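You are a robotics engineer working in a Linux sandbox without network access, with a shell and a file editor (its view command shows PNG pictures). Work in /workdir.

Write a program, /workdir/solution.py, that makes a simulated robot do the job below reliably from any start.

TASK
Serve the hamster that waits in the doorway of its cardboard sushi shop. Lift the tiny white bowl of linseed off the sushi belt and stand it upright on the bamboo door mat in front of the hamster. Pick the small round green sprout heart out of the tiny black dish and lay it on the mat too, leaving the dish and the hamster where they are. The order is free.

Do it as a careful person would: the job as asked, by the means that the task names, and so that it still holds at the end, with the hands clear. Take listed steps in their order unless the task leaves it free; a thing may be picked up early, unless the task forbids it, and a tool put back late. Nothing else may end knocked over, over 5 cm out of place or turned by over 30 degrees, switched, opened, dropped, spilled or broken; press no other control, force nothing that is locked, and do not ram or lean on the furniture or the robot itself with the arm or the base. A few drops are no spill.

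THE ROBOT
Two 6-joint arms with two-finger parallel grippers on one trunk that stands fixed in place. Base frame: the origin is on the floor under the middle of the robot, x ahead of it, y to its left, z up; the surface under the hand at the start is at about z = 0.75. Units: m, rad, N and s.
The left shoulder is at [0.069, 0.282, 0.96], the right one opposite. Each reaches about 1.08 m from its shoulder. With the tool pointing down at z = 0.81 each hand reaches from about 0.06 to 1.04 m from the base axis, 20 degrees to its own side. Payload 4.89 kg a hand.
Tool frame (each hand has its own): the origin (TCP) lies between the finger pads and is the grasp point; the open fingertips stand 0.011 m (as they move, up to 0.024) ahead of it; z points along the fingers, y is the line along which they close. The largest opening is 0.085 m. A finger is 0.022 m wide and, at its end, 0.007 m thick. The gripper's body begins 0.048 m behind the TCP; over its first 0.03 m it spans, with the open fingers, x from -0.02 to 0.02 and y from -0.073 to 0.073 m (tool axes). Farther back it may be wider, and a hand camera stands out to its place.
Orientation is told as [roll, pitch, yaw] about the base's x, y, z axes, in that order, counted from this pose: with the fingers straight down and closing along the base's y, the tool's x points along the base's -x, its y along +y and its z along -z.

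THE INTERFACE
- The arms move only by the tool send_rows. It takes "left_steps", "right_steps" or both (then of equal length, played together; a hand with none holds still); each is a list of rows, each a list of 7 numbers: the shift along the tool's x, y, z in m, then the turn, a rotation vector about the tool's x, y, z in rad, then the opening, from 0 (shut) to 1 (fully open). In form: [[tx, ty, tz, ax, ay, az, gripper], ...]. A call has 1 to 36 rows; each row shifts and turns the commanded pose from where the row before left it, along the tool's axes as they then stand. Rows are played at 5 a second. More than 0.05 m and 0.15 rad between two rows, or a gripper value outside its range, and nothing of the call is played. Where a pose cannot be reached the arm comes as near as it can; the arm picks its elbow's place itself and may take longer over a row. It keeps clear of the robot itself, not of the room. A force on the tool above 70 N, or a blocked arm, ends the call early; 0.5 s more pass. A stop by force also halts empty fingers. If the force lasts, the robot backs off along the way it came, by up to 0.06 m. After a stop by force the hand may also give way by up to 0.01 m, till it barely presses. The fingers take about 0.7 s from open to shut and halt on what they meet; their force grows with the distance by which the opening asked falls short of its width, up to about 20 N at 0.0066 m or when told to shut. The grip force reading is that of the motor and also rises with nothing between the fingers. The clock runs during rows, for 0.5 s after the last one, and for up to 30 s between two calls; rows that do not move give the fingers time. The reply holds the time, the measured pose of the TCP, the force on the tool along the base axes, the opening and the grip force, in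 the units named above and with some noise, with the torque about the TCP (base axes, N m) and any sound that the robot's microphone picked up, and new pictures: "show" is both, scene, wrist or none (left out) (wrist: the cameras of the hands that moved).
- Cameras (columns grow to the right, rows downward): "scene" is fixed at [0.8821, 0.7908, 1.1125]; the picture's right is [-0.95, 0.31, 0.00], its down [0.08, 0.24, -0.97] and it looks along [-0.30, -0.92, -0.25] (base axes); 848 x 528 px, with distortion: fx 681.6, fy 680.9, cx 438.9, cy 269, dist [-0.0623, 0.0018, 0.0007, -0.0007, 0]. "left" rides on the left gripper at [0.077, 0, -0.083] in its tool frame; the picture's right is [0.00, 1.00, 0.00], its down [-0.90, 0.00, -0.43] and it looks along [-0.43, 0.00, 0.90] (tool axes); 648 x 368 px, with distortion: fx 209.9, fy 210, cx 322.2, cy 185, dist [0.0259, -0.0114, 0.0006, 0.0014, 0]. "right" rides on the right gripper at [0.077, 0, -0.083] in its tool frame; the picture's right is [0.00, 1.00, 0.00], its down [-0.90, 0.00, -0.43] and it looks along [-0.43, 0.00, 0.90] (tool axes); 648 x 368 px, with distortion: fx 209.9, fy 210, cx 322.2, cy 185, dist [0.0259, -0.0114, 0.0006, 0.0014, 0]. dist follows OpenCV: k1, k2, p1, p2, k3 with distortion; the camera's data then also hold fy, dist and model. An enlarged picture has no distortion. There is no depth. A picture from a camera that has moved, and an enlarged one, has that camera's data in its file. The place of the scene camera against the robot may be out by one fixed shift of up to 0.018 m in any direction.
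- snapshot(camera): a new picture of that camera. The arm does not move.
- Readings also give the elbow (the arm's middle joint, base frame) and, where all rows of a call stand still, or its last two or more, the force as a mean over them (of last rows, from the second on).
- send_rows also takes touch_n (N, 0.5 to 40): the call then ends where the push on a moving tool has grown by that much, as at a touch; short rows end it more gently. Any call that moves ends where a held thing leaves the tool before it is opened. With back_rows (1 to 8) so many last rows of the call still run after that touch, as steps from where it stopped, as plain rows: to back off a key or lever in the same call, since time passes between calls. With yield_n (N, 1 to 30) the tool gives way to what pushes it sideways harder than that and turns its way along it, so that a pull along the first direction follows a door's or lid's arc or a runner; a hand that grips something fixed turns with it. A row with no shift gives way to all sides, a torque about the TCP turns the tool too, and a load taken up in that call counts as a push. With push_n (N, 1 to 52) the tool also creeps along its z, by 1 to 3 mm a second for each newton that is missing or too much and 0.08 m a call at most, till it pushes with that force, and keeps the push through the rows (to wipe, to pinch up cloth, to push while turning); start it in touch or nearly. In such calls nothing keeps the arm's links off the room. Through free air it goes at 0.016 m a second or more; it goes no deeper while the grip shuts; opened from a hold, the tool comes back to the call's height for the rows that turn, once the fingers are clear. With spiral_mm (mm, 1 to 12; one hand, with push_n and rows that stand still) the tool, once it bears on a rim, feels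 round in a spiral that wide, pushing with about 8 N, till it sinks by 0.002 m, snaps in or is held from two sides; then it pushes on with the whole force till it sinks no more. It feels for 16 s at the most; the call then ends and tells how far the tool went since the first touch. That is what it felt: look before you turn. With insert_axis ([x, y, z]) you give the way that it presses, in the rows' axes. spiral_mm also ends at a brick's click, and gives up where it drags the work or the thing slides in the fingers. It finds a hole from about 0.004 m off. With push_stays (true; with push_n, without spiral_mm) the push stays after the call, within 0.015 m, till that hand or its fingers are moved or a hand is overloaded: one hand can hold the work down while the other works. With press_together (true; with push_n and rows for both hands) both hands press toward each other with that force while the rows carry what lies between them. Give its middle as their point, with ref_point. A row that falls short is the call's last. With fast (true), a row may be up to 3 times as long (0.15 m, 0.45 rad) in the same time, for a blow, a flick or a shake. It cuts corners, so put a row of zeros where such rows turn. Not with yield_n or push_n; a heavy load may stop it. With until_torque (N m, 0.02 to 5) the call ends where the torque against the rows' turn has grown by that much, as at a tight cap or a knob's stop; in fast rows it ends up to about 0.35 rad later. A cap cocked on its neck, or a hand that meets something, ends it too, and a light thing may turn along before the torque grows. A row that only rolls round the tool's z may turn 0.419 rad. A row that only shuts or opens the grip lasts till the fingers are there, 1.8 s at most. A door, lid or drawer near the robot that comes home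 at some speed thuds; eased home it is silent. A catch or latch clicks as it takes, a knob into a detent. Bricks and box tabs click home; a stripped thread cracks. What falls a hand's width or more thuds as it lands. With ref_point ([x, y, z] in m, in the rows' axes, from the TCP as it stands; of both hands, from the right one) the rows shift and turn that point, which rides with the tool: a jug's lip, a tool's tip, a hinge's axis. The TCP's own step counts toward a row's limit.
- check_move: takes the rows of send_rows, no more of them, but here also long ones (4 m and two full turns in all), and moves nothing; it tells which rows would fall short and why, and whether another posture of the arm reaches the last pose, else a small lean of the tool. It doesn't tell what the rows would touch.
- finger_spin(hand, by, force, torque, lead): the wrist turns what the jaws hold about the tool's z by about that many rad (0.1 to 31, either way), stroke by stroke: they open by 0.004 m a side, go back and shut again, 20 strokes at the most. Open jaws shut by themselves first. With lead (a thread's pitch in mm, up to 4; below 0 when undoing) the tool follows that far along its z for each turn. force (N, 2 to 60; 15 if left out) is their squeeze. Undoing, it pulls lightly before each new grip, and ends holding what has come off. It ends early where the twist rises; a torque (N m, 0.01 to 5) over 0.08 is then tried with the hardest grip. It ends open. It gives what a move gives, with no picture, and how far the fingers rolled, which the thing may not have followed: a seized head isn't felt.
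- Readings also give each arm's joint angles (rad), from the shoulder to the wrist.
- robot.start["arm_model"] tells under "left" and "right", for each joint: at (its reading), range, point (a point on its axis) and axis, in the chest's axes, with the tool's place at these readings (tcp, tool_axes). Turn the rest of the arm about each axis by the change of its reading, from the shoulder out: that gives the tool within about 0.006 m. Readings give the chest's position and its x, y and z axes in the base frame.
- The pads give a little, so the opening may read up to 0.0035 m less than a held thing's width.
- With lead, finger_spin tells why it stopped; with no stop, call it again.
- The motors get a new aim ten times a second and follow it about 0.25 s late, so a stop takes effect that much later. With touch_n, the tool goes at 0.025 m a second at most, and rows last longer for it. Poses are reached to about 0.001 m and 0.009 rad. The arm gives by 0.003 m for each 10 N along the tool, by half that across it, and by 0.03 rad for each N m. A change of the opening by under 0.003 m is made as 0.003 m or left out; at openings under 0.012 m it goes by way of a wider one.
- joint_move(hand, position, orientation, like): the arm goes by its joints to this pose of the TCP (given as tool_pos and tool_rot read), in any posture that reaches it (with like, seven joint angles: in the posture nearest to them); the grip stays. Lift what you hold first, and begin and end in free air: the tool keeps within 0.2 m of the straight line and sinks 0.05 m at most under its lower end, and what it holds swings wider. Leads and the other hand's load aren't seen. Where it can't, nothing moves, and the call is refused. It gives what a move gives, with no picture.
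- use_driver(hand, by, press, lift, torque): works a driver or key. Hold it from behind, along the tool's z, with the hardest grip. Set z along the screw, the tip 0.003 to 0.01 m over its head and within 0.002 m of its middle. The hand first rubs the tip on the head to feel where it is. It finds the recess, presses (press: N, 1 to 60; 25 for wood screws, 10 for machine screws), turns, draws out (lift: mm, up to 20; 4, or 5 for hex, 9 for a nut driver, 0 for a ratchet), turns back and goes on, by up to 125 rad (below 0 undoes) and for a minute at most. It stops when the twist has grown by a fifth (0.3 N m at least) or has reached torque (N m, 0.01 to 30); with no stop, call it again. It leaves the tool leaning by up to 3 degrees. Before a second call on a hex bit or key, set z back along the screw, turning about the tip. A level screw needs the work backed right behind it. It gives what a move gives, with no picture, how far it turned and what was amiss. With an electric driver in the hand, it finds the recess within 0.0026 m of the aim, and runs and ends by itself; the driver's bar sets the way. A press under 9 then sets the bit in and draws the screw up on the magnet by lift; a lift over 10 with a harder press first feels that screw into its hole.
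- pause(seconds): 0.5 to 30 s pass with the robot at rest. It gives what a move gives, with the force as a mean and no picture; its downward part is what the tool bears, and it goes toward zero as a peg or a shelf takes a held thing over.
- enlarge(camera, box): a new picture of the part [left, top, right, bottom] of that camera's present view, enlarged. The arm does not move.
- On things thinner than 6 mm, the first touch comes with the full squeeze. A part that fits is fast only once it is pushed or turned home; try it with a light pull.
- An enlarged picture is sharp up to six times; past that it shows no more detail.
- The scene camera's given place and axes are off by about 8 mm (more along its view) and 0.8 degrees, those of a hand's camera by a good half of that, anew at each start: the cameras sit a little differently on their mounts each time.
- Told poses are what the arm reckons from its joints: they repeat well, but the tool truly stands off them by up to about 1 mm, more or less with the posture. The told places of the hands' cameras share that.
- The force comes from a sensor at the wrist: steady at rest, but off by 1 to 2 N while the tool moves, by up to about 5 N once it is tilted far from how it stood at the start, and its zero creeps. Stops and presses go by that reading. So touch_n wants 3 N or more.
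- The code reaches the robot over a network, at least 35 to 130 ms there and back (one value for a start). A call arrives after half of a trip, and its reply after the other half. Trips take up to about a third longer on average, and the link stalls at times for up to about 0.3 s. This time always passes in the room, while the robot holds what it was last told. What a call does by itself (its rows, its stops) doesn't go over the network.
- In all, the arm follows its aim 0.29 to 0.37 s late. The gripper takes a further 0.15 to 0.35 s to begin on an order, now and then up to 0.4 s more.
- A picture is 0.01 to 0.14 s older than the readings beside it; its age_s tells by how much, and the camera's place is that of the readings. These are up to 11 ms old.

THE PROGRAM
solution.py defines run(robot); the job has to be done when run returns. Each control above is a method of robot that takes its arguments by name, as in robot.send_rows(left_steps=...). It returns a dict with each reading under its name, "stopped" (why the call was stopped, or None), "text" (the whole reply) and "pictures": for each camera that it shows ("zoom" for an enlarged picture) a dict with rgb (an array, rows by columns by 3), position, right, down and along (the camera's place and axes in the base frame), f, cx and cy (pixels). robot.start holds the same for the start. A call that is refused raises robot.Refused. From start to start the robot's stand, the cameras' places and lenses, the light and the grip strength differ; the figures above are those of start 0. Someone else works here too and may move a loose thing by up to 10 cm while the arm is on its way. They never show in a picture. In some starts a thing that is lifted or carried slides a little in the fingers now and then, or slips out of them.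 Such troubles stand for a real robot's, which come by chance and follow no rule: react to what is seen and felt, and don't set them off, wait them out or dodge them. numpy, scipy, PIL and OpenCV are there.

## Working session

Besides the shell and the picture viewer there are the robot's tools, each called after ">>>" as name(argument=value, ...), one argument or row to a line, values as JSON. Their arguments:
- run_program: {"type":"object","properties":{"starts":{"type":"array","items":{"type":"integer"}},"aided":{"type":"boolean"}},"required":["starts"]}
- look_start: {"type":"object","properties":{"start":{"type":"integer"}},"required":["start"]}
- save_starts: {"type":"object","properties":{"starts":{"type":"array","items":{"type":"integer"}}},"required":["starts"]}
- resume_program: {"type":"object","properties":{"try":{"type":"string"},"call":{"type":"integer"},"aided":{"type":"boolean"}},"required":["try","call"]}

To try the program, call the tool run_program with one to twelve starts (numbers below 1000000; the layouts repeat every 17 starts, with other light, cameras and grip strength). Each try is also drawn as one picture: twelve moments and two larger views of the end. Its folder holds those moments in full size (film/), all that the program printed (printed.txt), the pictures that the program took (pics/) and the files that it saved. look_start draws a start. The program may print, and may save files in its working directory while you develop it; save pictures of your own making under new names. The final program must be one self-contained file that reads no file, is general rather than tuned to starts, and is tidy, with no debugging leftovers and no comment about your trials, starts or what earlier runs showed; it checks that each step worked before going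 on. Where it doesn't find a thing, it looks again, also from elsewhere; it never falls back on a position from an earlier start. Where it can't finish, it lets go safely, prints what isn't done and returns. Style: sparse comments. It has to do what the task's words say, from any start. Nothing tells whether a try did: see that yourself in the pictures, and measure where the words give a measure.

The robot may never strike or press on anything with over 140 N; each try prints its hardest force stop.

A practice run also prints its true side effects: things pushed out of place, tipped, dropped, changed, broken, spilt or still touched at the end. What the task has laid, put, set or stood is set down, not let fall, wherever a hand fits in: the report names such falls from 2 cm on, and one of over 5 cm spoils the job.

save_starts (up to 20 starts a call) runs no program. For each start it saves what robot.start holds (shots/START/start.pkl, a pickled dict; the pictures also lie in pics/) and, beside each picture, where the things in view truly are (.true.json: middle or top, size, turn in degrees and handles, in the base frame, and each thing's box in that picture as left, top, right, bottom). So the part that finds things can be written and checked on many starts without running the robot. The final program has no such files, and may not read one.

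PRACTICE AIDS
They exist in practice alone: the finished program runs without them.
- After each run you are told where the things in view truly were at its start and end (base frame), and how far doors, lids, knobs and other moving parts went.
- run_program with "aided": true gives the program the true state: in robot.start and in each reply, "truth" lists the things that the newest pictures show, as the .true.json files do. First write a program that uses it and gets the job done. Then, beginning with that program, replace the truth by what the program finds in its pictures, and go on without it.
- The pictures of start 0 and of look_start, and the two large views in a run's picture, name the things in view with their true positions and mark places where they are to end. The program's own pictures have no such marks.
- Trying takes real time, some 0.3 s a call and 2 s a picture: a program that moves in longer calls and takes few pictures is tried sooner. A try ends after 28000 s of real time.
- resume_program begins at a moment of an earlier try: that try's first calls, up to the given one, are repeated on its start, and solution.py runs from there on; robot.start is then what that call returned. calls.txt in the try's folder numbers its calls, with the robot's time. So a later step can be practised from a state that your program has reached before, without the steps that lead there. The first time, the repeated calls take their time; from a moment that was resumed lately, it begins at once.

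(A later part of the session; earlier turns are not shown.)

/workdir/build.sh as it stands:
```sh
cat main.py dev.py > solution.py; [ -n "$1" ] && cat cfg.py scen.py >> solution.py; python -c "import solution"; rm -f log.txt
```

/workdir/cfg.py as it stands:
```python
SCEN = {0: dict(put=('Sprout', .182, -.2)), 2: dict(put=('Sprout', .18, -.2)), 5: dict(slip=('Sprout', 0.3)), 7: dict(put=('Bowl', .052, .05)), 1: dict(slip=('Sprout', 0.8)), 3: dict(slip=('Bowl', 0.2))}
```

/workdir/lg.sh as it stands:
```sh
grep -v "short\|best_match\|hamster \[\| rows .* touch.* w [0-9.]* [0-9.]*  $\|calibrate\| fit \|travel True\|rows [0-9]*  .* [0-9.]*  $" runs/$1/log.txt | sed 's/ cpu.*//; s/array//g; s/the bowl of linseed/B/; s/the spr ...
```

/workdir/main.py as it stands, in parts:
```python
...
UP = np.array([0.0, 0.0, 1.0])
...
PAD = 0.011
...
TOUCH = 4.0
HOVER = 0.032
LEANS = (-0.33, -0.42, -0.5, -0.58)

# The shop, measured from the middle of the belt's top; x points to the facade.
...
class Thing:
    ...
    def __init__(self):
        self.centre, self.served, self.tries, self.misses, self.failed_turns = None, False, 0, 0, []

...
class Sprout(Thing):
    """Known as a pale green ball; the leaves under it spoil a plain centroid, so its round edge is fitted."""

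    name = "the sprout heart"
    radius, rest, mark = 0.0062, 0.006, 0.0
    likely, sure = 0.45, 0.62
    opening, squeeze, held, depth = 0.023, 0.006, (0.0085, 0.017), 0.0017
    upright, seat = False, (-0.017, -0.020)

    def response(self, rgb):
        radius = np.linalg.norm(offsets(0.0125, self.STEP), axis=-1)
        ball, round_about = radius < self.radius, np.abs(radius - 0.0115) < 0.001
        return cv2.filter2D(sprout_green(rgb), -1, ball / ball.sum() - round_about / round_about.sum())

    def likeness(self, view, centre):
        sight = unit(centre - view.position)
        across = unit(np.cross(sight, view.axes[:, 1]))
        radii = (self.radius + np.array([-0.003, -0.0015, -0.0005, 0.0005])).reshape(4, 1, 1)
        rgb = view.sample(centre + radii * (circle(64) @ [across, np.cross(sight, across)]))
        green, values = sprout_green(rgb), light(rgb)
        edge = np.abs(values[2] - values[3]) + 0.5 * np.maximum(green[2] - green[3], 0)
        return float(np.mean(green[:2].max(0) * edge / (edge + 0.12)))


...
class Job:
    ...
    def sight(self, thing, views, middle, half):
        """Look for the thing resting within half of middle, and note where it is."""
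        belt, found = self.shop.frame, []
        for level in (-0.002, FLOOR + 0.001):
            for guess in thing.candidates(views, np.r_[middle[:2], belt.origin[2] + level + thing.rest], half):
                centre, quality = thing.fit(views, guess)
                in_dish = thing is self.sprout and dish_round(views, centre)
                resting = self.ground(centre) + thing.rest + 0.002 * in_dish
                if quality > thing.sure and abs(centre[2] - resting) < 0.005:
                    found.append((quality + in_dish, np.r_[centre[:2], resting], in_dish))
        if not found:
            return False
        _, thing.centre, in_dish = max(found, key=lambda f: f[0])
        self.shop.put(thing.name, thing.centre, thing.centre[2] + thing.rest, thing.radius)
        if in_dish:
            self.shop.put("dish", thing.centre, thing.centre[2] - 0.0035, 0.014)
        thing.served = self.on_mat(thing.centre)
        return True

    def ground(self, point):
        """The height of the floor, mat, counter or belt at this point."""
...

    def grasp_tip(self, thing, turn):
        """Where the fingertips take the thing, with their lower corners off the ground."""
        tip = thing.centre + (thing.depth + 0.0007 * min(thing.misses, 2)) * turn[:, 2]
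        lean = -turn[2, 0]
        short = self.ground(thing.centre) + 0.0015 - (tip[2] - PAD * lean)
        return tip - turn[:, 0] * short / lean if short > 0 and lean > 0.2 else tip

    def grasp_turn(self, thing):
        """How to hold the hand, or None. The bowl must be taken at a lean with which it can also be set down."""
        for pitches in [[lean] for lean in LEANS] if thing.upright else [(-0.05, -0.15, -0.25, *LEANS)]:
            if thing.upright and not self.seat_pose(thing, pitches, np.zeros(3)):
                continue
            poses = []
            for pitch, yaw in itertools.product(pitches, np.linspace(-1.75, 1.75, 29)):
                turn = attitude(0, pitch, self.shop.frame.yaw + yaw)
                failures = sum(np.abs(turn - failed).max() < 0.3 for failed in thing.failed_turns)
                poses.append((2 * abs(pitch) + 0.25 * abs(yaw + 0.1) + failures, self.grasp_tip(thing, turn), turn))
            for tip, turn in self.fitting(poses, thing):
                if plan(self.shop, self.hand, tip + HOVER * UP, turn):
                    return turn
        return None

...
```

>>> run_program(
  starts=[0,1,2,3,5,7],
  aided=true,
)

```text
start 0: the program ran to its end; ended at 33 s after 41 calls; force stops 0; side effects: none; picture: runs/013_start0/film.png
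truly, at the start (base frame, m): mini bowl middle [0.739, 0.288, 0.813], turned -90.0 degrees; bamboo door mat top [0.92, -0.016, 0.758], turned -90.0 degrees; sprout heart middle [0.808, 0.009, 0.809], turned -90.0 degrees; direction lever middle [0.604, -0.24, 0.814], turned to -24.0 degrees (shut -24.0, open 24.0); speed dial middle [0.612, -0.187, 0.802], turned to 0.0 degrees (shut -120.0, open 120.0); belt switch middle [0.612, -0.132, 0.798], turned to -11.0 degrees (shut -11.0, open 11.0); lantern switch middle [0.612, -0.28, 0.798], turned to -11.0 degrees (shut -11.0, open 11.0); lap reset button middle [0.664, -0.266, 0.814], slid to -0.0 (shut 0.0, open 0.002); carrot cube middle [0.584, 0.397, 0.765], turned -93.0 degrees; dusting brush middle [0.78, -0.198, 0.831], turned -91.0 degrees; carrot cube middle [0.612, 0.39, 0.765], turned -109.0 degrees; mini sushi roll middle [0.582, 0.432, 0.765], turned -69.0 degrees; mini sushi roll middle [0.612, 0.419, 0.765], turned -114.0 degrees; water dish middle [0.6, -0.37, 0.765], turned -90.0 degrees; broccoli floret middle [0.637, 0.395, 0.766], turned -98.0 degrees; dried chicken shred middle [0.697, 0.216, 0.809], turned -42.0 degrees
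truly, at the end (base frame, m): mini bowl middle [0.739, 0.288, 0.813], turned -90.0 degrees; bamboo door mat top [0.92, -0.016, 0.758], turned -90.0 degrees; sprout heart middle [0.808, 0.009, 0.809], turned -90.0 degrees; red mini plate middle [0.796, 0.055, 0.808], turned -84.0 degrees; mini gourd ornament middle [0.745, 0.09, 0.819], turned -90.0 degrees; black mini dish middle [0.808, 0.01, 0.804], turned -90.0 degrees; mini pagoda ornament middle [0.744, 0.119, 0.82], turned -95.0 degrees; cress sprig middle [0.806, 0.163, 0.807], turned -25.0 degrees; mini bonsai ornament middle [0.748, 0.147, 0.818], turned -96.0 degrees; red mini plate middle [0.697, 0.071, 0.808], turned -82.0 degrees; cardboard mini stool middle [0.862, 0.098, 0.773], turned -65.0 degrees; mini cask ornament middle [0.745, 0.176, 0.815], turned -102.0 degrees; bamboo blind middle [0.962, -0.011, 0.845], turned to -0.0 degrees (shut 0.0, open 185.0); white mini plate middle [0.698, 0.135, 0.808], turned -90.0 degrees; mini teapot ornament middle [0.744, 0.206, 0.818], turned -112.0 degrees; white mini plate middle [0.8, 0.252, 0.808], turned -90.0 degrees
truly, parts that move: direction lever turns from -24 (shut) to 24 (open) degrees: -24 at the start, -24 to -24 on the way, -24 at the end; speed dial turns from -120 (shut) to 120 (open) degrees: 0 at the start, 0 to 0 on the way, 0 at the end; belt switch turns from -11 (shut) to 11 (open) degrees: -11 at the start, -11 to -11 on the way, -11 at the end; lantern switch turns from -11 (shut) to 11 (open) degrees: -11 at the start, -11 to -11 on the way, -11 at the end; lap reset button slides from 0 (shut) to 2 (open) mm: -0 at the start, -0 to -0 on the way, -0 at the end; bamboo blind turns from 0 (shut) to 185 (open) degrees: -0 at the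 start, -0 to -0 on the way, -0 at the end
CRASH

start 1: the program ran to its end; ended at 33 s after 37 calls; force stops 0; side effects: none; picture: runs/013_start1/film.png
truly, at the start (base frame, m): mini bowl middle [0.739, 0.338, 0.813], turned -90.0 degrees; bamboo door mat top [0.92, 0.034, 0.758], turned -90.0 degrees; sprout heart middle [0.808, 0.059, 0.809], turned -90.0 degrees; direction lever middle [0.604, -0.19, 0.814], turned to -24.0 degrees (shut -24.0, open 24.0); speed dial middle [0.612, -0.137, 0.802], turned to 0.0 degrees (shut -120.0, open 120.0); belt switch middle [0.612, -0.082, 0.798], turned to -11.0 degrees (shut -11.0, open 11.0); lap reset button middle [0.664, -0.216, 0.814], slid to -0.0 (shut 0.0, open 0.002); lantern switch middle [0.612, -0.23, 0.798], turned to -11.0 degrees (shut -11.0, open 11.0); carrot cube middle [0.584, 0.447, 0.765], turned -93.0 degrees; carrot cube middle [0.612, 0.44, 0.765], turned -109.0 degrees; mini sushi roll middle [0.583, 0.482, 0.765], turned -69.0 degrees; mini sushi roll middle [0.612, 0.469, 0.765], turned -114.0 degrees; broccoli floret middle [0.637, 0.445, 0.766], turned -98.0 degrees; egg mini sushi middle [0.583, 0.514, 0.765], turned -105.0 degrees; egg mini sushi middle [0.613, 0.501, 0.765], turned -96.0 degrees; dried chicken shred middle [0.697, 0.266, 0.809], turned -42.0 degrees
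truly, at the end (base frame, m): mini bowl middle [0.739, 0.338, 0.813], turned -90.0 degrees; bamboo door mat top [0.92, 0.034, 0.758], turned -90.0 degrees; sprout heart middle [0.808, 0.059, 0.809], turned -90.0 degrees; red mini plate middle [0.796, 0.105, 0.808], turned -84.0 degrees; mini gourd ornament middle [0.745, 0.14, 0.819], turned -90.0 degrees; black mini dish middle [0.808, 0.06, 0.804], turned -90.0 degrees; mini pagoda ornament middle [0.744, 0.169, 0.82], turned -95.0 degrees; mini bonsai ornament middle [0.748, 0.197, 0.818], turned -96.0 degrees; cress sprig middle [0.806, 0.213, 0.807], turned -25.0 degrees; red mini plate middle [0.697, 0.121, 0.808], turned -82.0 degrees; mini cask ornament middle [0.745, 0.226, 0.815], turned -102.0 degrees; cardboard mini stool middle [0.862, 0.148, 0.773], turned -65.0 degrees; white mini plate middle [0.698, 0.185, 0.808], turned -90.0 degrees; mini teapot ornament middle [0.744, 0.256, 0.818], turned -112.0 degrees; white mini plate middle [0.8, 0.302, 0.808], turned -90.0 degrees; dried chicken shred middle [0.697, 0.266, 0.809], turned -42.0 degrees
truly, parts that move: direction lever turns from -24 (shut) to 24 (open) degrees: -24 at the start, -24 to -24 on the way, -24 at the end; speed dial turns from -120 (shut) to 120 (open) degrees: 0 at the start, 0 to 0 on the way, 0 at the end; belt switch turns from -11 (shut) to 11 (open) degrees: -11 at the start, -11 to -11 on the way, -11 at the end; lap reset button slides from 0 (shut) to 2 (open) mm: -0 at the start, -0 to -0 on the way, -0 at the end; lantern switch turns from -11 (shut) to 11 (open) degrees: -11 at the start, -11 to -11 on the way, -11 at the end; bamboo blind turns from 0 (shut) to 185 (open) degrees: -0 at the start, -0 to -0 on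 the way, -0 at the end
CRASH

start 2: the program ran to its end; ended at 35 s after 42 calls; force stops 0; side effects: none; picture: runs/013_start2/film.png
truly, at the start (base frame, m): mini bowl middle [0.789, 0.338, 0.813], turned -90.0 degrees; bamboo door mat top [0.97, 0.034, 0.758], turned -90.0 degrees; sprout heart middle [0.858, 0.059, 0.809], turned -90.0 degrees; lap reset button middle [0.714, -0.216, 0.814], slid to -0.0 (shut 0.0, open 0.002); direction lever middle [0.654, -0.19, 0.814], turned to -24.0 degrees (shut -24.0, open 24.0); lantern switch middle [0.662, -0.23, 0.798], turned to -11.0 degrees (shut -11.0, open 11.0); speed dial middle [0.662, -0.137, 0.802], turned to 0.0 degrees (shut -120.0, open 120.0); belt switch middle [0.662, -0.082, 0.798], turned to -11.0 degrees (shut -11.0, open 11.0); dusting brush middle [0.83, -0.148, 0.831], turned -91.0 degrees; lid middle [0.78, -0.46, 0.96], turned -90.0 degrees; water dish middle [0.65, -0.32, 0.765], turned -90.0 degrees; brush pot middle [0.83, -0.13, 0.793], turned -90.0 degrees; belt switch box cord middle [0.82, -0.292, 0.76]; belt switch box plug middle [0.897, -0.355, 0.835], turned -90.0 degrees; water bottle middle [0.78, -0.46, 0.856], turned -90.0 degrees; sponge middle [0.65, -0.43, 0.766]
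truly, at the end (base frame, m): mini bowl middle [0.789, 0.338, 0.813], turned -90.0 degrees; bamboo door mat top [0.97, 0.034, 0.758], turned -90.0 degrees; sprout heart middle [0.858, 0.059, 0.809], turned -90.0 degrees; red mini plate middle [0.846, 0.105, 0.808], turned -84.0 degrees; mini gourd ornament middle [0.795, 0.14, 0.819], turned -90.0 degrees; black mini dish middle [0.858, 0.06, 0.804], turned -90.0 degrees; mini pagoda ornament middle [0.794, 0.169, 0.82], turned -95.0 degrees; mini bonsai ornament middle [0.798, 0.197, 0.818], turned -96.0 degrees; cress sprig middle [0.856, 0.213, 0.807], turned -25.0 degrees; red mini plate middle [0.747, 0.121, 0.808], turned -82.0 degrees; mini cask ornament middle [0.795, 0.226, 0.815], turned -102.0 degrees; cardboard mini stool middle [0.912, 0.148, 0.773], turned -65.0 degrees; bamboo blind middle [1.012, 0.039, 0.845], turned to -0.0 degrees (shut 0.0, open 185.0); white mini plate middle [0.748, 0.185, 0.808], turned -90.0 degrees; mini teapot ornament middle [0.794, 0.256, 0.818], turned -112.0 degrees; white mini plate middle [0.85, 0.302, 0.808], turned -90.0 degrees
truly, parts that move: lap reset button slides from 0 (shut) to 2 (open) mm: -0 at the start, -0 to -0 on the way, -0 at the end; direction lever turns from -24 (shut) to 24 (open) degrees: -24 at the start, -24 to -24 on the way, -24 at the end; lantern switch turns from -11 (shut) to 11 (open) degrees: -11 at the start, -11 to -11 on the way, -11 at the end; speed dial turns from -120 (shut) to 120 (open) degrees: 0 at the start, 0 to 0 on the way, 0 at the end; belt switch turns from -11 (shut) to 11 (open) degrees: -11 at the start, -11 to -11 on the way, -11 at the end; bamboo blind turns from 0 (shut) to 185 (open) degrees: -0 at the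 start, -0 to -0 on the way, -0 at the end
CRASH

start 3: the program ran to its end; ended at 31 s after 41 calls; force stops 0; side effects: none; picture: runs/013_start3/film.png
truly, at the start (base frame, m): mini bowl middle [0.739, 0.288, 0.813], turned -90.0 degrees; bamboo door mat top [0.92, -0.016, 0.758], turned -90.0 degrees; sprout heart middle [0.808, 0.009, 0.809], turned -90.0 degrees; direction lever middle [0.604, -0.24, 0.814], turned to -24.0 degrees (shut -24.0, open 24.0); speed dial middle [0.612, -0.187, 0.802], turned to 0.0 degrees (shut -120.0, open 120.0); lap reset button middle [0.664, -0.266, 0.814], slid to -0.0 (shut 0.0, open 0.002); lantern switch middle [0.612, -0.28, 0.798], turned to -11.0 degrees (shut -11.0, open 11.0); dried chicken shred middle [0.697, 0.216, 0.809], turned -42.0 degrees; chequered mini plate middle [0.697, 0.216, 0.808], turned -70.0 degrees; belt switch middle [0.612, -0.132, 0.798], turned to -11.0 degrees (shut -11.0, open 11.0); mini teapot ornament middle [0.744, 0.206, 0.818], turned -112.0 degrees; white mini plate middle [0.8, 0.252, 0.808], turned -90.0 degrees; mini cask ornament middle [0.745, 0.176, 0.815], turned -102.0 degrees; broccoli floret middle [0.637, 0.395, 0.766], turned -98.0 degrees; dusting brush middle [0.78, -0.198, 0.831], turned -91.0 degrees; mini bonsai ornament middle [0.748, 0.147, 0.818], turned -96.0 degrees
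truly, at the end (base frame, m): mini bowl middle [0.739, 0.288, 0.813], turned -90.0 degrees; bamboo door mat top [0.92, -0.016, 0.758], turned -90.0 degrees; sprout heart middle [0.808, 0.009, 0.809], turned -90.0 degrees; red mini plate middle [0.796, 0.055, 0.808], turned -84.0 degrees; mini gourd ornament middle [0.745, 0.09, 0.819], turned -90.0 degrees; black mini dish middle [0.808, 0.01, 0.804], turned -90.0 degrees; mini pagoda ornament middle [0.744, 0.119, 0.82], turned -95.0 degrees; mini bonsai ornament middle [0.748, 0.147, 0.818], turned -96.0 degrees; cress sprig middle [0.806, 0.163, 0.807], turned -25.0 degrees; red mini plate middle [0.697, 0.071, 0.808], turned -82.0 degrees; mini cask ornament middle [0.745, 0.176, 0.815], turned -102.0 degrees; cardboard mini stool middle [0.862, 0.098, 0.773], turned -65.0 degrees; bamboo blind middle [0.962, -0.011, 0.845], turned to -0.0 degrees (shut 0.0, open 185.0); white mini plate middle [0.698, 0.135, 0.808], turned -90.0 degrees; mini teapot ornament middle [0.744, 0.206, 0.818], turned -112.0 degrees; white mini plate middle [0.8, 0.252, 0.808], turned -90.0 degrees
truly, parts that move: direction lever turns from -24 (shut) to 24 (open) degrees: -24 at the start, -24 to -24 on the way, -24 at the end; speed dial turns from -120 (shut) to 120 (open) degrees: 0 at the start, 0 to 0 on the way, 0 at the end; lap reset button slides from 0 (shut) to 2 (open) mm: -0 at the start, -0 to -0 on the way, -0 at the end; lantern switch turns from -11 (shut) to 11 (open) degrees: -11 at the start, -11 to -11 on the way, -11 at the end; belt switch turns from -11 (shut) to 11 (open) degrees: -11 at the start, -11 to -11 on the way, -11 at the end; bamboo blind turns from 0 (shut) to 185 (open) degrees: -0 at the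 start, -0 to -0 on the way, -0 at the end
CRASH

start 5: the program ran to its end; ended at 32 s after 43 calls; force stops 0; side effects: none; picture: runs/013_start5/film.png
truly, at the start (base frame, m): mini bowl middle [0.789, 0.338, 0.813], turned -90.0 degrees; bamboo door mat top [0.97, 0.034, 0.758], turned -90.0 degrees; sprout heart middle [0.858, 0.059, 0.809], turned -90.0 degrees; direction lever middle [0.654, -0.19, 0.814], turned to -24.0 degrees (shut -24.0, open 24.0); speed dial middle [0.662, -0.137, 0.802], turned to 0.0 degrees (shut -120.0, open 120.0); carrot cube middle [0.634, 0.447, 0.765], turned -93.0 degrees; lantern switch middle [0.662, -0.23, 0.798], turned to -11.0 degrees (shut -11.0, open 11.0); lap reset button middle [0.714, -0.216, 0.814], slid to -0.0 (shut 0.0, open 0.002); carrot cube middle [0.662, 0.44, 0.765], turned -109.0 degrees; mini sushi roll middle [0.633, 0.482, 0.765], turned -69.0 degrees; belt switch middle [0.662, -0.082, 0.798], turned to -11.0 degrees (shut -11.0, open 11.0); cardboard mini stool middle [0.686, 0.254, 0.77], turned -88.0 degrees; mini sushi roll middle [0.662, 0.469, 0.765], turned -114.0 degrees; broccoli floret middle [0.687, 0.445, 0.766], turned -98.0 degrees; egg mini sushi middle [0.633, 0.514, 0.765], turned -105.0 degrees; dried chicken shred middle [0.747, 0.266, 0.809], turned -42.0 degrees
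truly, at the end (base frame, m): mini bowl middle [0.789, 0.338, 0.813], turned -90.0 degrees; bamboo door mat top [0.97, 0.034, 0.758], turned -90.0 degrees; sprout heart middle [0.858, 0.059, 0.809], turned -90.0 degrees; red mini plate middle [0.846, 0.105, 0.808], turned -84.0 degrees; mini gourd ornament middle [0.795, 0.14, 0.819], turned -90.0 degrees; black mini dish middle [0.858, 0.06, 0.804], turned -90.0 degrees; mini pagoda ornament middle [0.794, 0.169, 0.82], turned -95.0 degrees; cress sprig middle [0.856, 0.213, 0.807], turned -25.0 degrees; mini bonsai ornament middle [0.798, 0.197, 0.818], turned -96.0 degrees; red mini plate middle [0.747, 0.121, 0.808], turned -82.0 degrees; mini cask ornament middle [0.795, 0.226, 0.815], turned -102.0 degrees; bamboo blind middle [1.012, 0.039, 0.845], turned to -0.0 degrees (shut 0.0, open 185.0); cardboard mini stool middle [0.912, 0.148, 0.773], turned -65.0 degrees; white mini plate middle [0.748, 0.185, 0.808], turned -90.0 degrees; mini teapot ornament middle [0.794, 0.256, 0.818], turned -112.0 degrees; white mini plate middle [0.85, 0.302, 0.808], turned -90.0 degrees
truly, parts that move: direction lever turns from -24 (shut) to 24 (open) degrees: -24 at the start, -24 to -24 on the way, -24 at the end; speed dial turns from -120 (shut) to 120 (open) degrees: 0 at the start, 0 to 0 on the way, 0 at the end; lantern switch turns from -11 (shut) to 11 (open) degrees: -11 at the start, -11 to -11 on the way, -11 at the end; lap reset button slides from 0 (shut) to 2 (open) mm: -0 at the start, -0 to -0 on the way, -0 at the end; belt switch turns from -11 (shut) to 11 (open) degrees: -11 at the start, -11 to -11 on the way, -11 at the end; bamboo blind turns from 0 (shut) to 185 (open) degrees: -0 at the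 start, -0 to -0 on the way, -0 at the end
CRASH

start 7: the program ran to its end; ended at 32 s after 37 calls; force stops 0; side effects: none; picture: runs/013_start7/film.png
truly, at the start (base frame, m): mini bowl middle [0.739, 0.338, 0.813], turned -90.0 degrees; bamboo door mat top [0.92, 0.034, 0.758], turned -90.0 degrees; sprout heart middle [0.808, 0.059, 0.809], turned -90.0 degrees; direction lever middle [0.604, -0.19, 0.814], turned to -24.0 degrees (shut -24.0, open 24.0); speed dial middle [0.612, -0.137, 0.802], turned to 0.0 degrees (shut -120.0, open 120.0); lap reset button middle [0.664, -0.216, 0.814], slid to -0.0 (shut 0.0, open 0.002); belt switch middle [0.612, -0.082, 0.798], turned to -11.0 degrees (shut -11.0, open 11.0); dusting brush middle [0.78, -0.148, 0.831], turned -91.0 degrees; carrot cube middle [0.584, 0.447, 0.765], turned -93.0 degrees; mini sushi roll middle [0.612, 0.469, 0.765], turned -114.0 degrees; mini sushi roll middle [0.583, 0.482, 0.765], turned -69.0 degrees; carrot cube middle [0.612, 0.44, 0.765], turned -109.0 degrees; lantern switch middle [0.612, -0.23, 0.798], turned to -11.0 degrees (shut -11.0, open 11.0); broccoli floret middle [0.637, 0.445, 0.766], turned -98.0 degrees; egg mini sushi middle [0.613, 0.501, 0.765], turned -96.0 degrees; egg mini sushi middle [0.583, 0.514, 0.765], turned -105.0 degrees
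truly, at the end (base frame, m): mini bowl middle [0.739, 0.338, 0.813], turned -90.0 degrees; bamboo door mat top [0.92, 0.034, 0.758], turned -90.0 degrees; sprout heart middle [0.808, 0.059, 0.809], turned -90.0 degrees; red mini plate middle [0.796, 0.105, 0.808], turned -84.0 degrees; mini gourd ornament middle [0.745, 0.14, 0.819], turned -90.0 degrees; black mini dish middle [0.808, 0.06, 0.804], turned -90.0 degrees; mini pagoda ornament middle [0.744, 0.169, 0.82], turned -95.0 degrees; cress sprig middle [0.806, 0.213, 0.807], turned -25.0 degrees; mini bonsai ornament middle [0.748, 0.197, 0.818], turned -96.0 degrees; mini cask ornament middle [0.745, 0.226, 0.815], turned -102.0 degrees; red mini plate middle [0.697, 0.121, 0.808], turned -82.0 degrees; cardboard mini stool middle [0.862, 0.148, 0.773], turned -65.0 degrees; white mini plate middle [0.698, 0.185, 0.808], turned -90.0 degrees; mini teapot ornament middle [0.744, 0.256, 0.818], turned -112.0 degrees; white mini plate middle [0.8, 0.302, 0.808], turned -90.0 degrees; dried chicken shred middle [0.697, 0.266, 0.809], turned -42.0 degrees
truly, parts that move: direction lever turns from -24 (shut) to 24 (open) degrees: -24 at the start, -24 to -24 on the way, -24 at the end; speed dial turns from -120 (shut) to 120 (open) degrees: 0 at the start, 0 to 0 on the way, 0 at the end; lap reset button slides from 0 (shut) to 2 (open) mm: -0 at the start, -0 to -0 on the way, -0 at the end; belt switch turns from -11 (shut) to 11 (open) degrees: -11 at the start, -11 to -11 on the way, -11 at the end; lantern switch turns from -11 (shut) to 11 (open) degrees: -11 at the start, -11 to -11 on the way, -11 at the end; bamboo blind turns from 0 (shut) to 185 (open) degrees: -0 at the start, -0 to -0 on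 the way, -0 at the end
CRASH
```

```bash
cd /workdir; tail -14 runs/013_start0/log.txt | cut -c1-170
```

```text
  File "solution.py", line 619, in stereo
    while len(views) < 2 and travel(self.shop, self.hand, tips[len(views)], turn, self.holding is not None):
                             ~~~~~~^^^^^^^^^^^^^^^^^^^^^^^^^^^^^^^^^^^^^^^^^^^^^^^^^^^^^^^^^^^^^^^^^^^^^^^^
  File "solution.py", line 880, in g
    t = _tm.process_time(); r = f(*a, **k); x = show(r, *a, **k)
                                ~^^^^^^^^^
  File "solution.py", line 536, in travel
    poses = plan(shop, hand, tip, turn, carrying)
  File "solution.py", line 518, in plan
    for margin in [room] * (room > 0.003) + [0.003]:
                  ~~~~~~~^~~~~~~~~~~~~~~~
TypeError: can't multiply sequence by non-int of type 'numpy.bool'

  29.4 END [(False, 0), (False, 0)] {'mini bowl': (array([739., 288., 813.]), 0), 'sprout heart': (array([808.,   9., 809.]), 0), 'black mini dish': (array([808.,  10., 8
```

```bash
cd /workdir && python - <<'E'
s=open('main.py').read()
s=s.replace("for margin in [room] * (room > 0.003) + [0.003]:","for margin in (room, 0.003) if room > 0.003 else (0.003,):")
open('main.py','w').write(s)
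E
sh build.sh s
```

```text
(no output)
```

>>> run_program(
  starts=[5],
  aided=true,
)

```text
start 5: the program ran to its end; ended at 193 s after 239 calls; force stops 0; side effects: none; picture: runs/014_start5/film.png
truly, at the start (base frame, m): mini bowl middle [0.789, 0.338, 0.813], turned -90.0 degrees; bamboo door mat top [0.97, 0.034, 0.758], turned -90.0 degrees; sprout heart middle [0.858, 0.059, 0.809], turned -90.0 degrees; direction lever middle [0.654, -0.19, 0.814], turned to -24.0 degrees (shut -24.0, open 24.0); speed dial middle [0.662, -0.137, 0.802], turned to 0.0 degrees (shut -120.0, open 120.0); carrot cube middle [0.634, 0.447, 0.765], turned -93.0 degrees; lantern switch middle [0.662, -0.23, 0.798], turned to -11.0 degrees (shut -11.0, open 11.0); lap reset button middle [0.714, -0.216, 0.814], slid to -0.0 (shut 0.0, open 0.002); carrot cube middle [0.662, 0.44, 0.765], turned -109.0 degrees; mini sushi roll middle [0.633, 0.482, 0.765], turned -69.0 degrees; belt switch middle [0.662, -0.082, 0.798], turned to -11.0 degrees (shut -11.0, open 11.0); cardboard mini stool middle [0.686, 0.254, 0.77], turned -88.0 degrees; mini sushi roll middle [0.662, 0.469, 0.765], turned -114.0 degrees; broccoli floret middle [0.687, 0.445, 0.766], turned -98.0 degrees; egg mini sushi middle [0.633, 0.514, 0.765], turned -105.0 degrees; dried chicken shred middle [0.747, 0.266, 0.809], turned -42.0 degrees
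truly, at the end (base frame, m): mini bowl middle [0.972, 0.067, 0.765], turned -96.0 degrees; bamboo door mat top [0.97, 0.034, 0.758], turned -90.0 degrees; sprout heart middle [0.965, 0.018, 0.764], turned -151.0 degrees; bamboo blind middle [1.012, 0.039, 0.845], turned to -0.0 degrees (shut 0.0, open 185.0); black mini dish middle [0.858, 0.06, 0.804], turned -90.0 degrees; red mini plate middle [0.846, 0.105, 0.808], turned -84.0 degrees; cardboard mini stool middle [0.912, 0.148, 0.773], turned -65.0 degrees; mini gourd ornament middle [0.795, 0.14, 0.819], turned -90.0 degrees; mini pagoda ornament middle [0.794, 0.169, 0.82], turned -95.0 degrees; bamboo door mat middle [0.986, 0.034, 0.757], turned -90.0 degrees; hamster figure middle [1.034, 0.049, 0.779], turned -90.0 degrees; mini bonsai ornament middle [0.798, 0.197, 0.818], turned -96.0 degrees; red mini plate middle [0.747, 0.121, 0.808], turned -82.0 degrees; mini cask ornament middle [0.795, 0.226, 0.815], turned -102.0 degrees; white mini plate middle [0.748, 0.185, 0.808], turned -90.0 degrees; mini teapot ornament middle [0.794, 0.256, 0.818], turned -112.0 degrees
truly, parts that move: direction lever turns from -24 (shut) to 24 (open) degrees: -24 at the start, -24 to -24 on the way, -24 at the end; speed dial turns from -120 (shut) to 120 (open) degrees: 0 at the start, 0 to 0 on the way, 0 at the end; lantern switch turns from -11 (shut) to 11 (open) degrees: -11 at the start, -11 to -11 on the way, -11 at the end; lap reset button slides from 0 (shut) to 2 (open) mm: -0 at the start, -0 to -0 on the way, -0 at the end; belt switch turns from -11 (shut) to 11 (open) degrees: -11 at the start, -11 to -11 on the way, -11 at the end; bamboo blind turns from 0 (shut) to 185 (open) degrees: -0 at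 the start, -0 to -0 on the way, -0 at the end
Done: the bowl of linseed is on the mat.
Done: the sprout heart is on the mat.
```

```bash
cd /workdir && sh lg.sh 014_start5 170
```

```text
 0.0 SCEN 5 {'slip': ('Sprout', 0.3)}
 44.2 sight B True [790.2 338.6 812.8] err [ 1.2 0.6 -0.2] served False
 44.2 seat_pose (([972.8, 66.3, 764.8]), [0.0, -0.33, -0.25])
 44.2 grasp_turn (([790.6, 338.5, 811.8]), [-0.0, -0.33, -0.12])
 51.6 sight B True [790. 338.4 812.8] err [ 1. 0.4 -0.2] served False
 51.6 seat_pose (([972.8, 66.3, 764.8]), [0.0, -0.33, -0.25])
 51.6 grasp_turn (([790.3, 338.4, 811.8]), [-0.0, -0.33, -0.12])
 63.3 pick B True offset [ 0. -0. -0.4]
 63.3 seat_pose (([973. , 66.3, 764.4]), [0.0, -0.32, -0.25])
 84.9 place B True [973. 66.6 764.4] err [ 1. -0.4 -0.6]
 93.0 sight B True [972.6 67.5 764.8] err [ 0.6 0.5 -0.2] served True
 99.5 sight S True [857.2 60.6 808.8] err [-0.8 1.6 -0.2] served False
 99.5 grasp_turn (([857.3, 60.6, 807.1]), [0.0, -0.05, -0.13])
 106.8 sight S True [858.5 59.9 808.8] err [ 0.5 0.9 -0.2] served False
 106.8 grasp_turn (([858.6, 59.9, 807.1]), [0.0, -0.05, -0.13])
 117.9 pick S True offset [-0.3 -0.2 -0.8]
 117.9 seat_pose (([967.7, 17.6, 762.9]), [0.0, -0.33, -0.5])
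 120.4 STAGED SLIP at [911.3 40.3 818.5]
 124.4 travel False (([967.7, 17.6, 784.9]), [0.0, -0.33, -0.5])
 127.7 place S False [911.4 40.2 761.8] err [ 4.4 35.2 -0.2]
 134.9 sight S True [907.7 5.1 761.8] err [ 0.7 0.1 -0.2] served False
 134.9 grasp_turn (([907.8, 4.9, 760.1]), [0.0, -0.15, -0.88])
 145.6 rows 1 [905.8 8.2 789.8] F [0.4, 0.2, 0.7] w 0.0066 0.1 stopped in row 1 (left hand): the held thing left the tool; the commanded pose is now the measured one 
 149.8 pick S False offset [ 0.9 -0.3 3.7]
 149.8 travel False (([860.6, 5.5, 945.8]), [0.0, -0.25, 0.0])
 158.4 sight S True [909.9 6.2 761.8] err [ 1.9 0.2 -0.2] served False
 158.4 grasp_turn (([910.2, 5.9, 759.4]), [0.0, -0.15, -0.88])
 171.7 pick S True offset [ 0.1 -0.6 -0.5]
 171.7 seat_pose (([968.1, 17.8, 763.3]), [0.0, -0.33, -0.5])
 184.4 place S True [967.7 16.8 763.5] err [ 2.7 -1.2 -0.5]
 193.1 sight B True [971.8 66.9 764.8] err [-0.2 -0.1 -0.2] served True
 193.1 sight S True [965.7 16.9 763.8] err [ 0.7 -1.1 -0.2] served True
 193.1 END [(True, 1), (True, 3)] {'mini bowl': (([972., 67., 765.]), 0), 'sprout heart': (([965., 18., 764.]), 71), 'black mini dish': (([858., 60., 804.]), 0)
```

```bash
cd /workdir && grep -v short runs/014_start5/log.txt | sed -n '/ 134.9 grasp/,/ 171.7 pick/p' | cut -c1-200; grep -c short runs/014_start5/log.txt;  grep "touch" runs/014_start5/log.txt | head -12 | cut -c1-130
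```

```text
 134.9 grasp_turn (array([907.8,   4.9, 760.1]), [0.0, -0.15, -0.88]) cpu0.1
 140.1 fit    sprout heart 2 q0.71 [907.6   5.9 761.8] err [ 0.6  0.9 -0.2] cpu0.0
 142.0    rows 5 touch [905.7   7.8 791.8] F [0.0, 0.0, 0.5] w 0.0231 0.1  
 143.5    rows 4 touch [905.    8.8 784.6] F [0.3, 0.4, 1.0] w 0.0231 0.1  
 145.6    rows 1  [905.8   8.2 789.8] F [0.4, 0.2, 0.7] w 0.0066 0.1 stopped in row 1 (left hand): the held thing left the tool; the commanded pose is now the measured one 
 149.8 pick the sprout heart False offset [ 0.9 -0.3  3.7] cpu0.2
 149.8 travel False (array([860.6,   5.5, 945.8]), [0.0, -0.25, 0.0]) cpu0.0
 158.4 fit    sprout heart 3 q0.68 [909.9   6.2 761.7] err [ 1.9  0.2 -0.3] cpu0.1
 158.4 sight the sprout heart True [909.9   6.2 761.8] err [ 1.9  0.2 -0.2] served False dish True cpu0.2
 158.4 grasp_turn (array([910.2,   5.9, 759.4]), [0.0, -0.15, -0.88]) cpu0.1
 163.9 fit    sprout heart 2 q0.70 [909.2   7.2 761.8] err [ 1.2  1.2 -0.2] cpu0.0
 166.0    rows 6 touch [907.2   8.7 789.8] F [0.1, 0.3, 1.0] w 0.0227 0.0  
 167.5    rows 4 touch [907.6  10.  784.2] F [0.6, -0.5, 0.9] w 0.0227 0.1  
 171.7    rows 5  [907.2  10.1 799.7] F [0.4, -0.5, 0.4] w 0.0101 24.8  
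 171.7 pick the sprout heart True offset [ 0.1 -0.6 -0.5] cpu0.2
49
  56.8    rows 5 touch [782.5 339.4 841.8] F [-0.9, 0.3, 0.8] w 0.0374 0.1  
  58.3    rows 4 touch [782.4 339.3 835.1] F [-0.6, 0.3, 0.4] w 0.0374 0.0  
  79.3    rows 5 touch [965.   68.5 793.3] F [-0.7, 0.7, 0.5] w 0.0252 42.1  
  81.4    rows 7 touch [965.5  68.5 787.2] F [-1.1, 0.3, 2.9] w 0.0252 42.3  
 112.0    rows 6 touch [857.6  59.5 838. ] F [0.1, 0.5, 0.3] w 0.0227 0.1  
 113.5    rows 4 touch [857.3  60.4 831.9] F [0.3, 0.0, 0.6] w 0.0227 0.1  
 142.0    rows 5 touch [905.7   7.8 791.8] F [0.0, 0.0, 0.5] w 0.0231 0.1  
 143.5    rows 4 touch [905.    8.8 784.6] F [0.3, 0.4, 1.0] w 0.0231 0.1  
 166.0    rows 6 touch [907.2   8.7 789.8] F [0.1, 0.3, 1.0] w 0.0227 0.0  
 167.5    rows 4 touch [907.6  10.  784.2] F [0.6, -0.5, 0.9] w 0.0227 0.1  
 179.2    rows 5 touch [961.3  22.1 792.5] F [-0.8, 0.9, 1.1] w 0.0101 26.0  
 181.3    rows 7 touch [961.2  21.  786.2] F [-1.4, 0.8, 3.2] w 0.0101 25.8  
```

```bash
cd /workdir && python - <<'E'
s=open('main.py').read()
def rep(a,b):
    global s
    assert s.count(a)==1,(s.count(a),a)
    s=s.replace(a,b)
rep("self.centre, self.served, self.tries, self.misses, self.failed_turns = None, False, 0, 0, []",
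"""self.centre, self.in_dish, self.served = None, False, False
        self.tries, self.misses, self.failed_turns = 0, 0, []""")
rep("(0.0085, 0.017), 0.0017","(0.0085, 0.017), 0.003")
rep("""        _, thing.centre, in_dish = max(found""","""        _, thing.centre, thing.in_dish = max(found""")
rep("        if in_dish:\n","        if thing.in_dish:\n")
a=s.index('    def grasp_tip('); b=s.index('    def grasp_turn(')
s=s[:a]+'''    def grasp_tip(self, thing, turn):
        """Where the fingertips take the thing: above the dish's rim, and with their lower corners off the ground."""
        depth = (DISH_DEPTH if thing.in_dish else thing.depth) + 0.0007 * min(thing.misses, 2)
        tip = thing.centre + depth * turn[:, 2]
        lean = -turn[2, 0]
        short = max(self.ground(thing.centre) + 0.001 - (tip[2] - PAD * lean), 0.0)
        slide = min(short / lean, 0.007) if lean > 0.2 else 0.0
        return tip - slide * turn[:, 0] + (short - slide * lean) * UP

'''+s[b:]
rep("HOVER = 0.032\n","HOVER = 0.032\nDISH_DEPTH = 0.0017\n")
open('main.py','w').write(s)
E
sh build.sh s
```

```text
(no output)
```

>>> run_program(
  starts=[0,2,7],
  aided=true,
)

```text
start 0: the program ran to its end; ended at 246 s after 297 calls; force stops 0; side effects: none; picture: runs/015_start0/film.png
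truly, at the start (base frame, m): mini bowl middle [0.739, 0.288, 0.813], turned -90.0 degrees; bamboo door mat top [0.92, -0.016, 0.758], turned -90.0 degrees; sprout heart middle [0.808, 0.009, 0.809], turned -90.0 degrees; direction lever middle [0.604, -0.24, 0.814], turned to -24.0 degrees (shut -24.0, open 24.0); speed dial middle [0.612, -0.187, 0.802], turned to 0.0 degrees (shut -120.0, open 120.0); belt switch middle [0.612, -0.132, 0.798], turned to -11.0 degrees (shut -11.0, open 11.0); lantern switch middle [0.612, -0.28, 0.798], turned to -11.0 degrees (shut -11.0, open 11.0); lap reset button middle [0.664, -0.266, 0.814], slid to -0.0 (shut 0.0, open 0.002); carrot cube middle [0.584, 0.397, 0.765], turned -93.0 degrees; dusting brush middle [0.78, -0.198, 0.831], turned -91.0 degrees; carrot cube middle [0.612, 0.39, 0.765], turned -109.0 degrees; mini sushi roll middle [0.582, 0.432, 0.765], turned -69.0 degrees; mini sushi roll middle [0.612, 0.419, 0.765], turned -114.0 degrees; water dish middle [0.6, -0.37, 0.765], turned -90.0 degrees; broccoli floret middle [0.637, 0.395, 0.766], turned -98.0 degrees; dried chicken shred middle [0.697, 0.216, 0.809], turned -42.0 degrees
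truly, at the end (base frame, m): mini bowl middle [0.922, 0.016, 0.765], turned -86.0 degrees; bamboo door mat top [0.92, -0.016, 0.758], turned -90.0 degrees; sprout heart middle [0.917, -0.036, 0.764], turned -113.0 degrees; bamboo blind middle [0.962, -0.011, 0.845], turned to -0.0 degrees (shut 0.0, open 185.0); black mini dish middle [0.808, 0.01, 0.804], turned -90.0 degrees; red mini plate middle [0.796, 0.055, 0.808], turned -84.0 degrees; cardboard mini stool middle [0.862, 0.098, 0.773], turned -65.0 degrees; hamster figure middle [0.984, -0.001, 0.779], turned -90.0 degrees; bamboo door mat middle [0.936, -0.016, 0.757], turned -90.0 degrees; mini gourd ornament middle [0.745, 0.09, 0.819], turned -90.0 degrees; mini pagoda ornament middle [0.744, 0.119, 0.82], turned -95.0 degrees; mini bonsai ornament middle [0.748, 0.147, 0.818], turned -96.0 degrees; red mini plate middle [0.697, 0.071, 0.808], turned -82.0 degrees; mini cask ornament middle [0.745, 0.176, 0.815], turned -102.0 degrees; sand bath tin middle [1.068, 0.055, 0.773], turned -90.0 degrees; white mini plate middle [0.698, 0.135, 0.808], turned -90.0 degrees
truly, parts that move: direction lever turns from -24 (shut) to 24 (open) degrees: -24 at the start, -24 to -24 on the way, -24 at the end; speed dial turns from -120 (shut) to 120 (open) degrees: 0 at the start, 0 to 0 on the way, 0 at the end; belt switch turns from -11 (shut) to 11 (open) degrees: -11 at the start, -11 to -11 on the way, -11 at the end; lantern switch turns from -11 (shut) to 11 (open) degrees: -11 at the start, -11 to -11 on the way, -11 at the end; lap reset button slides from 0 (shut) to 2 (open) mm: -0 at the start, -0 to -0 on the way, -0 at the end; bamboo blind turns from 0 (shut) to 185 (open) degrees: -0 at the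 start, -0 to -0 on the way, -0 at the end
Done: the bowl of linseed is on the mat.
Done: the sprout heart is on the mat.

start 2: the program ran to its end; ended at 193 s after 254 calls; force stops 0; side effects: none; picture: runs/015_start2/film.png
truly, at the start (base frame, m): mini bowl middle [0.789, 0.338, 0.813], turned -90.0 degrees; bamboo door mat top [0.97, 0.034, 0.758], turned -90.0 degrees; sprout heart middle [0.858, 0.059, 0.809], turned -90.0 degrees; lap reset button middle [0.714, -0.216, 0.814], slid to -0.0 (shut 0.0, open 0.002); direction lever middle [0.654, -0.19, 0.814], turned to -24.0 degrees (shut -24.0, open 24.0); lantern switch middle [0.662, -0.23, 0.798], turned to -11.0 degrees (shut -11.0, open 11.0); speed dial middle [0.662, -0.137, 0.802], turned to 0.0 degrees (shut -120.0, open 120.0); belt switch middle [0.662, -0.082, 0.798], turned to -11.0 degrees (shut -11.0, open 11.0); dusting brush middle [0.83, -0.148, 0.831], turned -91.0 degrees; lid middle [0.78, -0.46, 0.96], turned -90.0 degrees; water dish middle [0.65, -0.32, 0.765], turned -90.0 degrees; brush pot middle [0.83, -0.13, 0.793], turned -90.0 degrees; belt switch box cord middle [0.82, -0.292, 0.76]; belt switch box plug middle [0.897, -0.355, 0.835], turned -90.0 degrees; water bottle middle [0.78, -0.46, 0.856], turned -90.0 degrees; sponge middle [0.65, -0.43, 0.766]
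truly, at the end (base frame, m): mini bowl middle [0.971, 0.066, 0.765], turned -97.0 degrees; bamboo door mat top [0.969, 0.035, 0.758], turned -90.0 degrees; sprout heart middle [0.966, 0.021, 0.764], turned -97.0 degrees; bamboo blind middle [1.012, 0.039, 0.845], turned to -0.0 degrees (shut 0.0, open 185.0); black mini dish middle [0.858, 0.06, 0.804], turned -90.0 degrees; red mini plate middle [0.846, 0.105, 0.808], turned -84.0 degrees; cardboard mini stool middle [0.912, 0.148, 0.773], turned -65.0 degrees; mini gourd ornament middle [0.795, 0.14, 0.819], turned -90.0 degrees; mini pagoda ornament middle [0.794, 0.169, 0.82], turned -95.0 degrees; bamboo door mat middle [0.985, 0.035, 0.757], turned -90.0 degrees; hamster figure middle [1.034, 0.049, 0.779], turned -90.0 degrees; mini bonsai ornament middle [0.798, 0.197, 0.818], turned -96.0 degrees; red mini plate middle [0.747, 0.121, 0.808], turned -82.0 degrees; mini cask ornament middle [0.795, 0.226, 0.815], turned -102.0 degrees; white mini plate middle [0.748, 0.185, 0.808], turned -90.0 degrees; mini teapot ornament middle [0.794, 0.256, 0.818], turned -112.0 degrees
truly, parts that move: lap reset button slides from 0 (shut) to 2 (open) mm: -0 at the start, -0 to -0 on the way, -0 at the end; direction lever turns from -24 (shut) to 24 (open) degrees: -24 at the start, -24 to -24 on the way, -24 at the end; lantern switch turns from -11 (shut) to 11 (open) degrees: -11 at the start, -11 to -11 on the way, -11 at the end; speed dial turns from -120 (shut) to 120 (open) degrees: 0 at the start, 0 to 0 on the way, 0 at the end; belt switch turns from -11 (shut) to 11 (open) degrees: -11 at the start, -11 to -11 on the way, -11 at the end; bamboo blind turns from 0 (shut) to 185 (open) degrees: -0 at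 the start, -0 to -0 on the way, -0 at the end
Done: the bowl of linseed is on the mat.
Done: the sprout heart is on the mat.

start 7: the program ran to its end; ended at 223 s after 297 calls; force stops 0; side effects: none; picture: runs/015_start7/film.png
truly, at the start (base frame, m): mini bowl middle [0.739, 0.338, 0.813], turned -90.0 degrees; bamboo door mat top [0.92, 0.034, 0.758], turned -90.0 degrees; sprout heart middle [0.808, 0.059, 0.809], turned -90.0 degrees; direction lever middle [0.604, -0.19, 0.814], turned to -24.0 degrees (shut -24.0, open 24.0); speed dial middle [0.612, -0.137, 0.802], turned to 0.0 degrees (shut -120.0, open 120.0); lap reset button middle [0.664, -0.216, 0.814], slid to -0.0 (shut 0.0, open 0.002); belt switch middle [0.612, -0.082, 0.798], turned to -11.0 degrees (shut -11.0, open 11.0); dusting brush middle [0.78, -0.148, 0.831], turned -91.0 degrees; carrot cube middle [0.584, 0.447, 0.765], turned -93.0 degrees; mini sushi roll middle [0.612, 0.469, 0.765], turned -114.0 degrees; mini sushi roll middle [0.583, 0.482, 0.765], turned -69.0 degrees; carrot cube middle [0.612, 0.44, 0.765], turned -109.0 degrees; lantern switch middle [0.612, -0.23, 0.798], turned to -11.0 degrees (shut -11.0, open 11.0); broccoli floret middle [0.637, 0.445, 0.766], turned -98.0 degrees; egg mini sushi middle [0.613, 0.501, 0.765], turned -96.0 degrees; egg mini sushi middle [0.583, 0.514, 0.765], turned -105.0 degrees
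truly, at the end (base frame, m): mini bowl middle [0.802, 0.255, 0.813], turned -72.0 degrees; bamboo door mat top [0.92, 0.035, 0.758], turned -90.0 degrees; sprout heart middle [0.921, 0.026, 0.764], turned -98.0 degrees; bamboo blind middle [0.962, 0.039, 0.845], turned to -0.0 degrees (shut 0.0, open 185.0); black mini dish middle [0.81, 0.061, 0.804], turned -91.0 degrees; red mini plate middle [0.796, 0.105, 0.808], turned -84.0 degrees; cardboard mini stool middle [0.862, 0.148, 0.773], turned -65.0 degrees; hamster figure middle [0.984, 0.049, 0.779], turned -90.0 degrees; bamboo door mat middle [0.935, 0.035, 0.757], turned -90.0 degrees; mini gourd ornament middle [0.745, 0.14, 0.819], turned -90.0 degrees; cress sprig middle [0.806, 0.213, 0.807], turned -25.0 degrees; mini pagoda ornament middle [0.744, 0.169, 0.82], turned -95.0 degrees; mini bonsai ornament middle [0.748, 0.197, 0.818], turned -96.0 degrees; red mini plate middle [0.697, 0.121, 0.808], turned -82.0 degrees; mini cask ornament middle [0.745, 0.226, 0.815], turned -102.0 degrees; sand bath tin middle [1.068, 0.105, 0.773], turned -90.0 degrees
truly, parts that move: direction lever turns from -24 (shut) to 24 (open) degrees: -24 at the start, -24 to -24 on the way, -24 at the end; speed dial turns from -120 (shut) to 120 (open) degrees: 0 at the start, 0 to 0 on the way, 0 at the end; lap reset button slides from 0 (shut) to 2 (open) mm: -0 at the start, -0 to -0 on the way, -0 at the end; belt switch turns from -11 (shut) to 11 (open) degrees: -11 at the start, -11 to -11 on the way, -11 at the end; lantern switch turns from -11 (shut) to 11 (open) degrees: -11 at the start, -11 to -11 on the way, -11 at the end; bamboo blind turns from 0 (shut) to 185 (open) degrees: -0 at the start, -0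 to -0 on the way, -0 at the end; bedroom lid turns from 0 (shut) to 105 (open) degrees: -0 at the start, -0 to -0 on the way, -0 at the end
Not done: the bowl of linseed is not on the mat.
Done: the sprout heart is on the mat.
```

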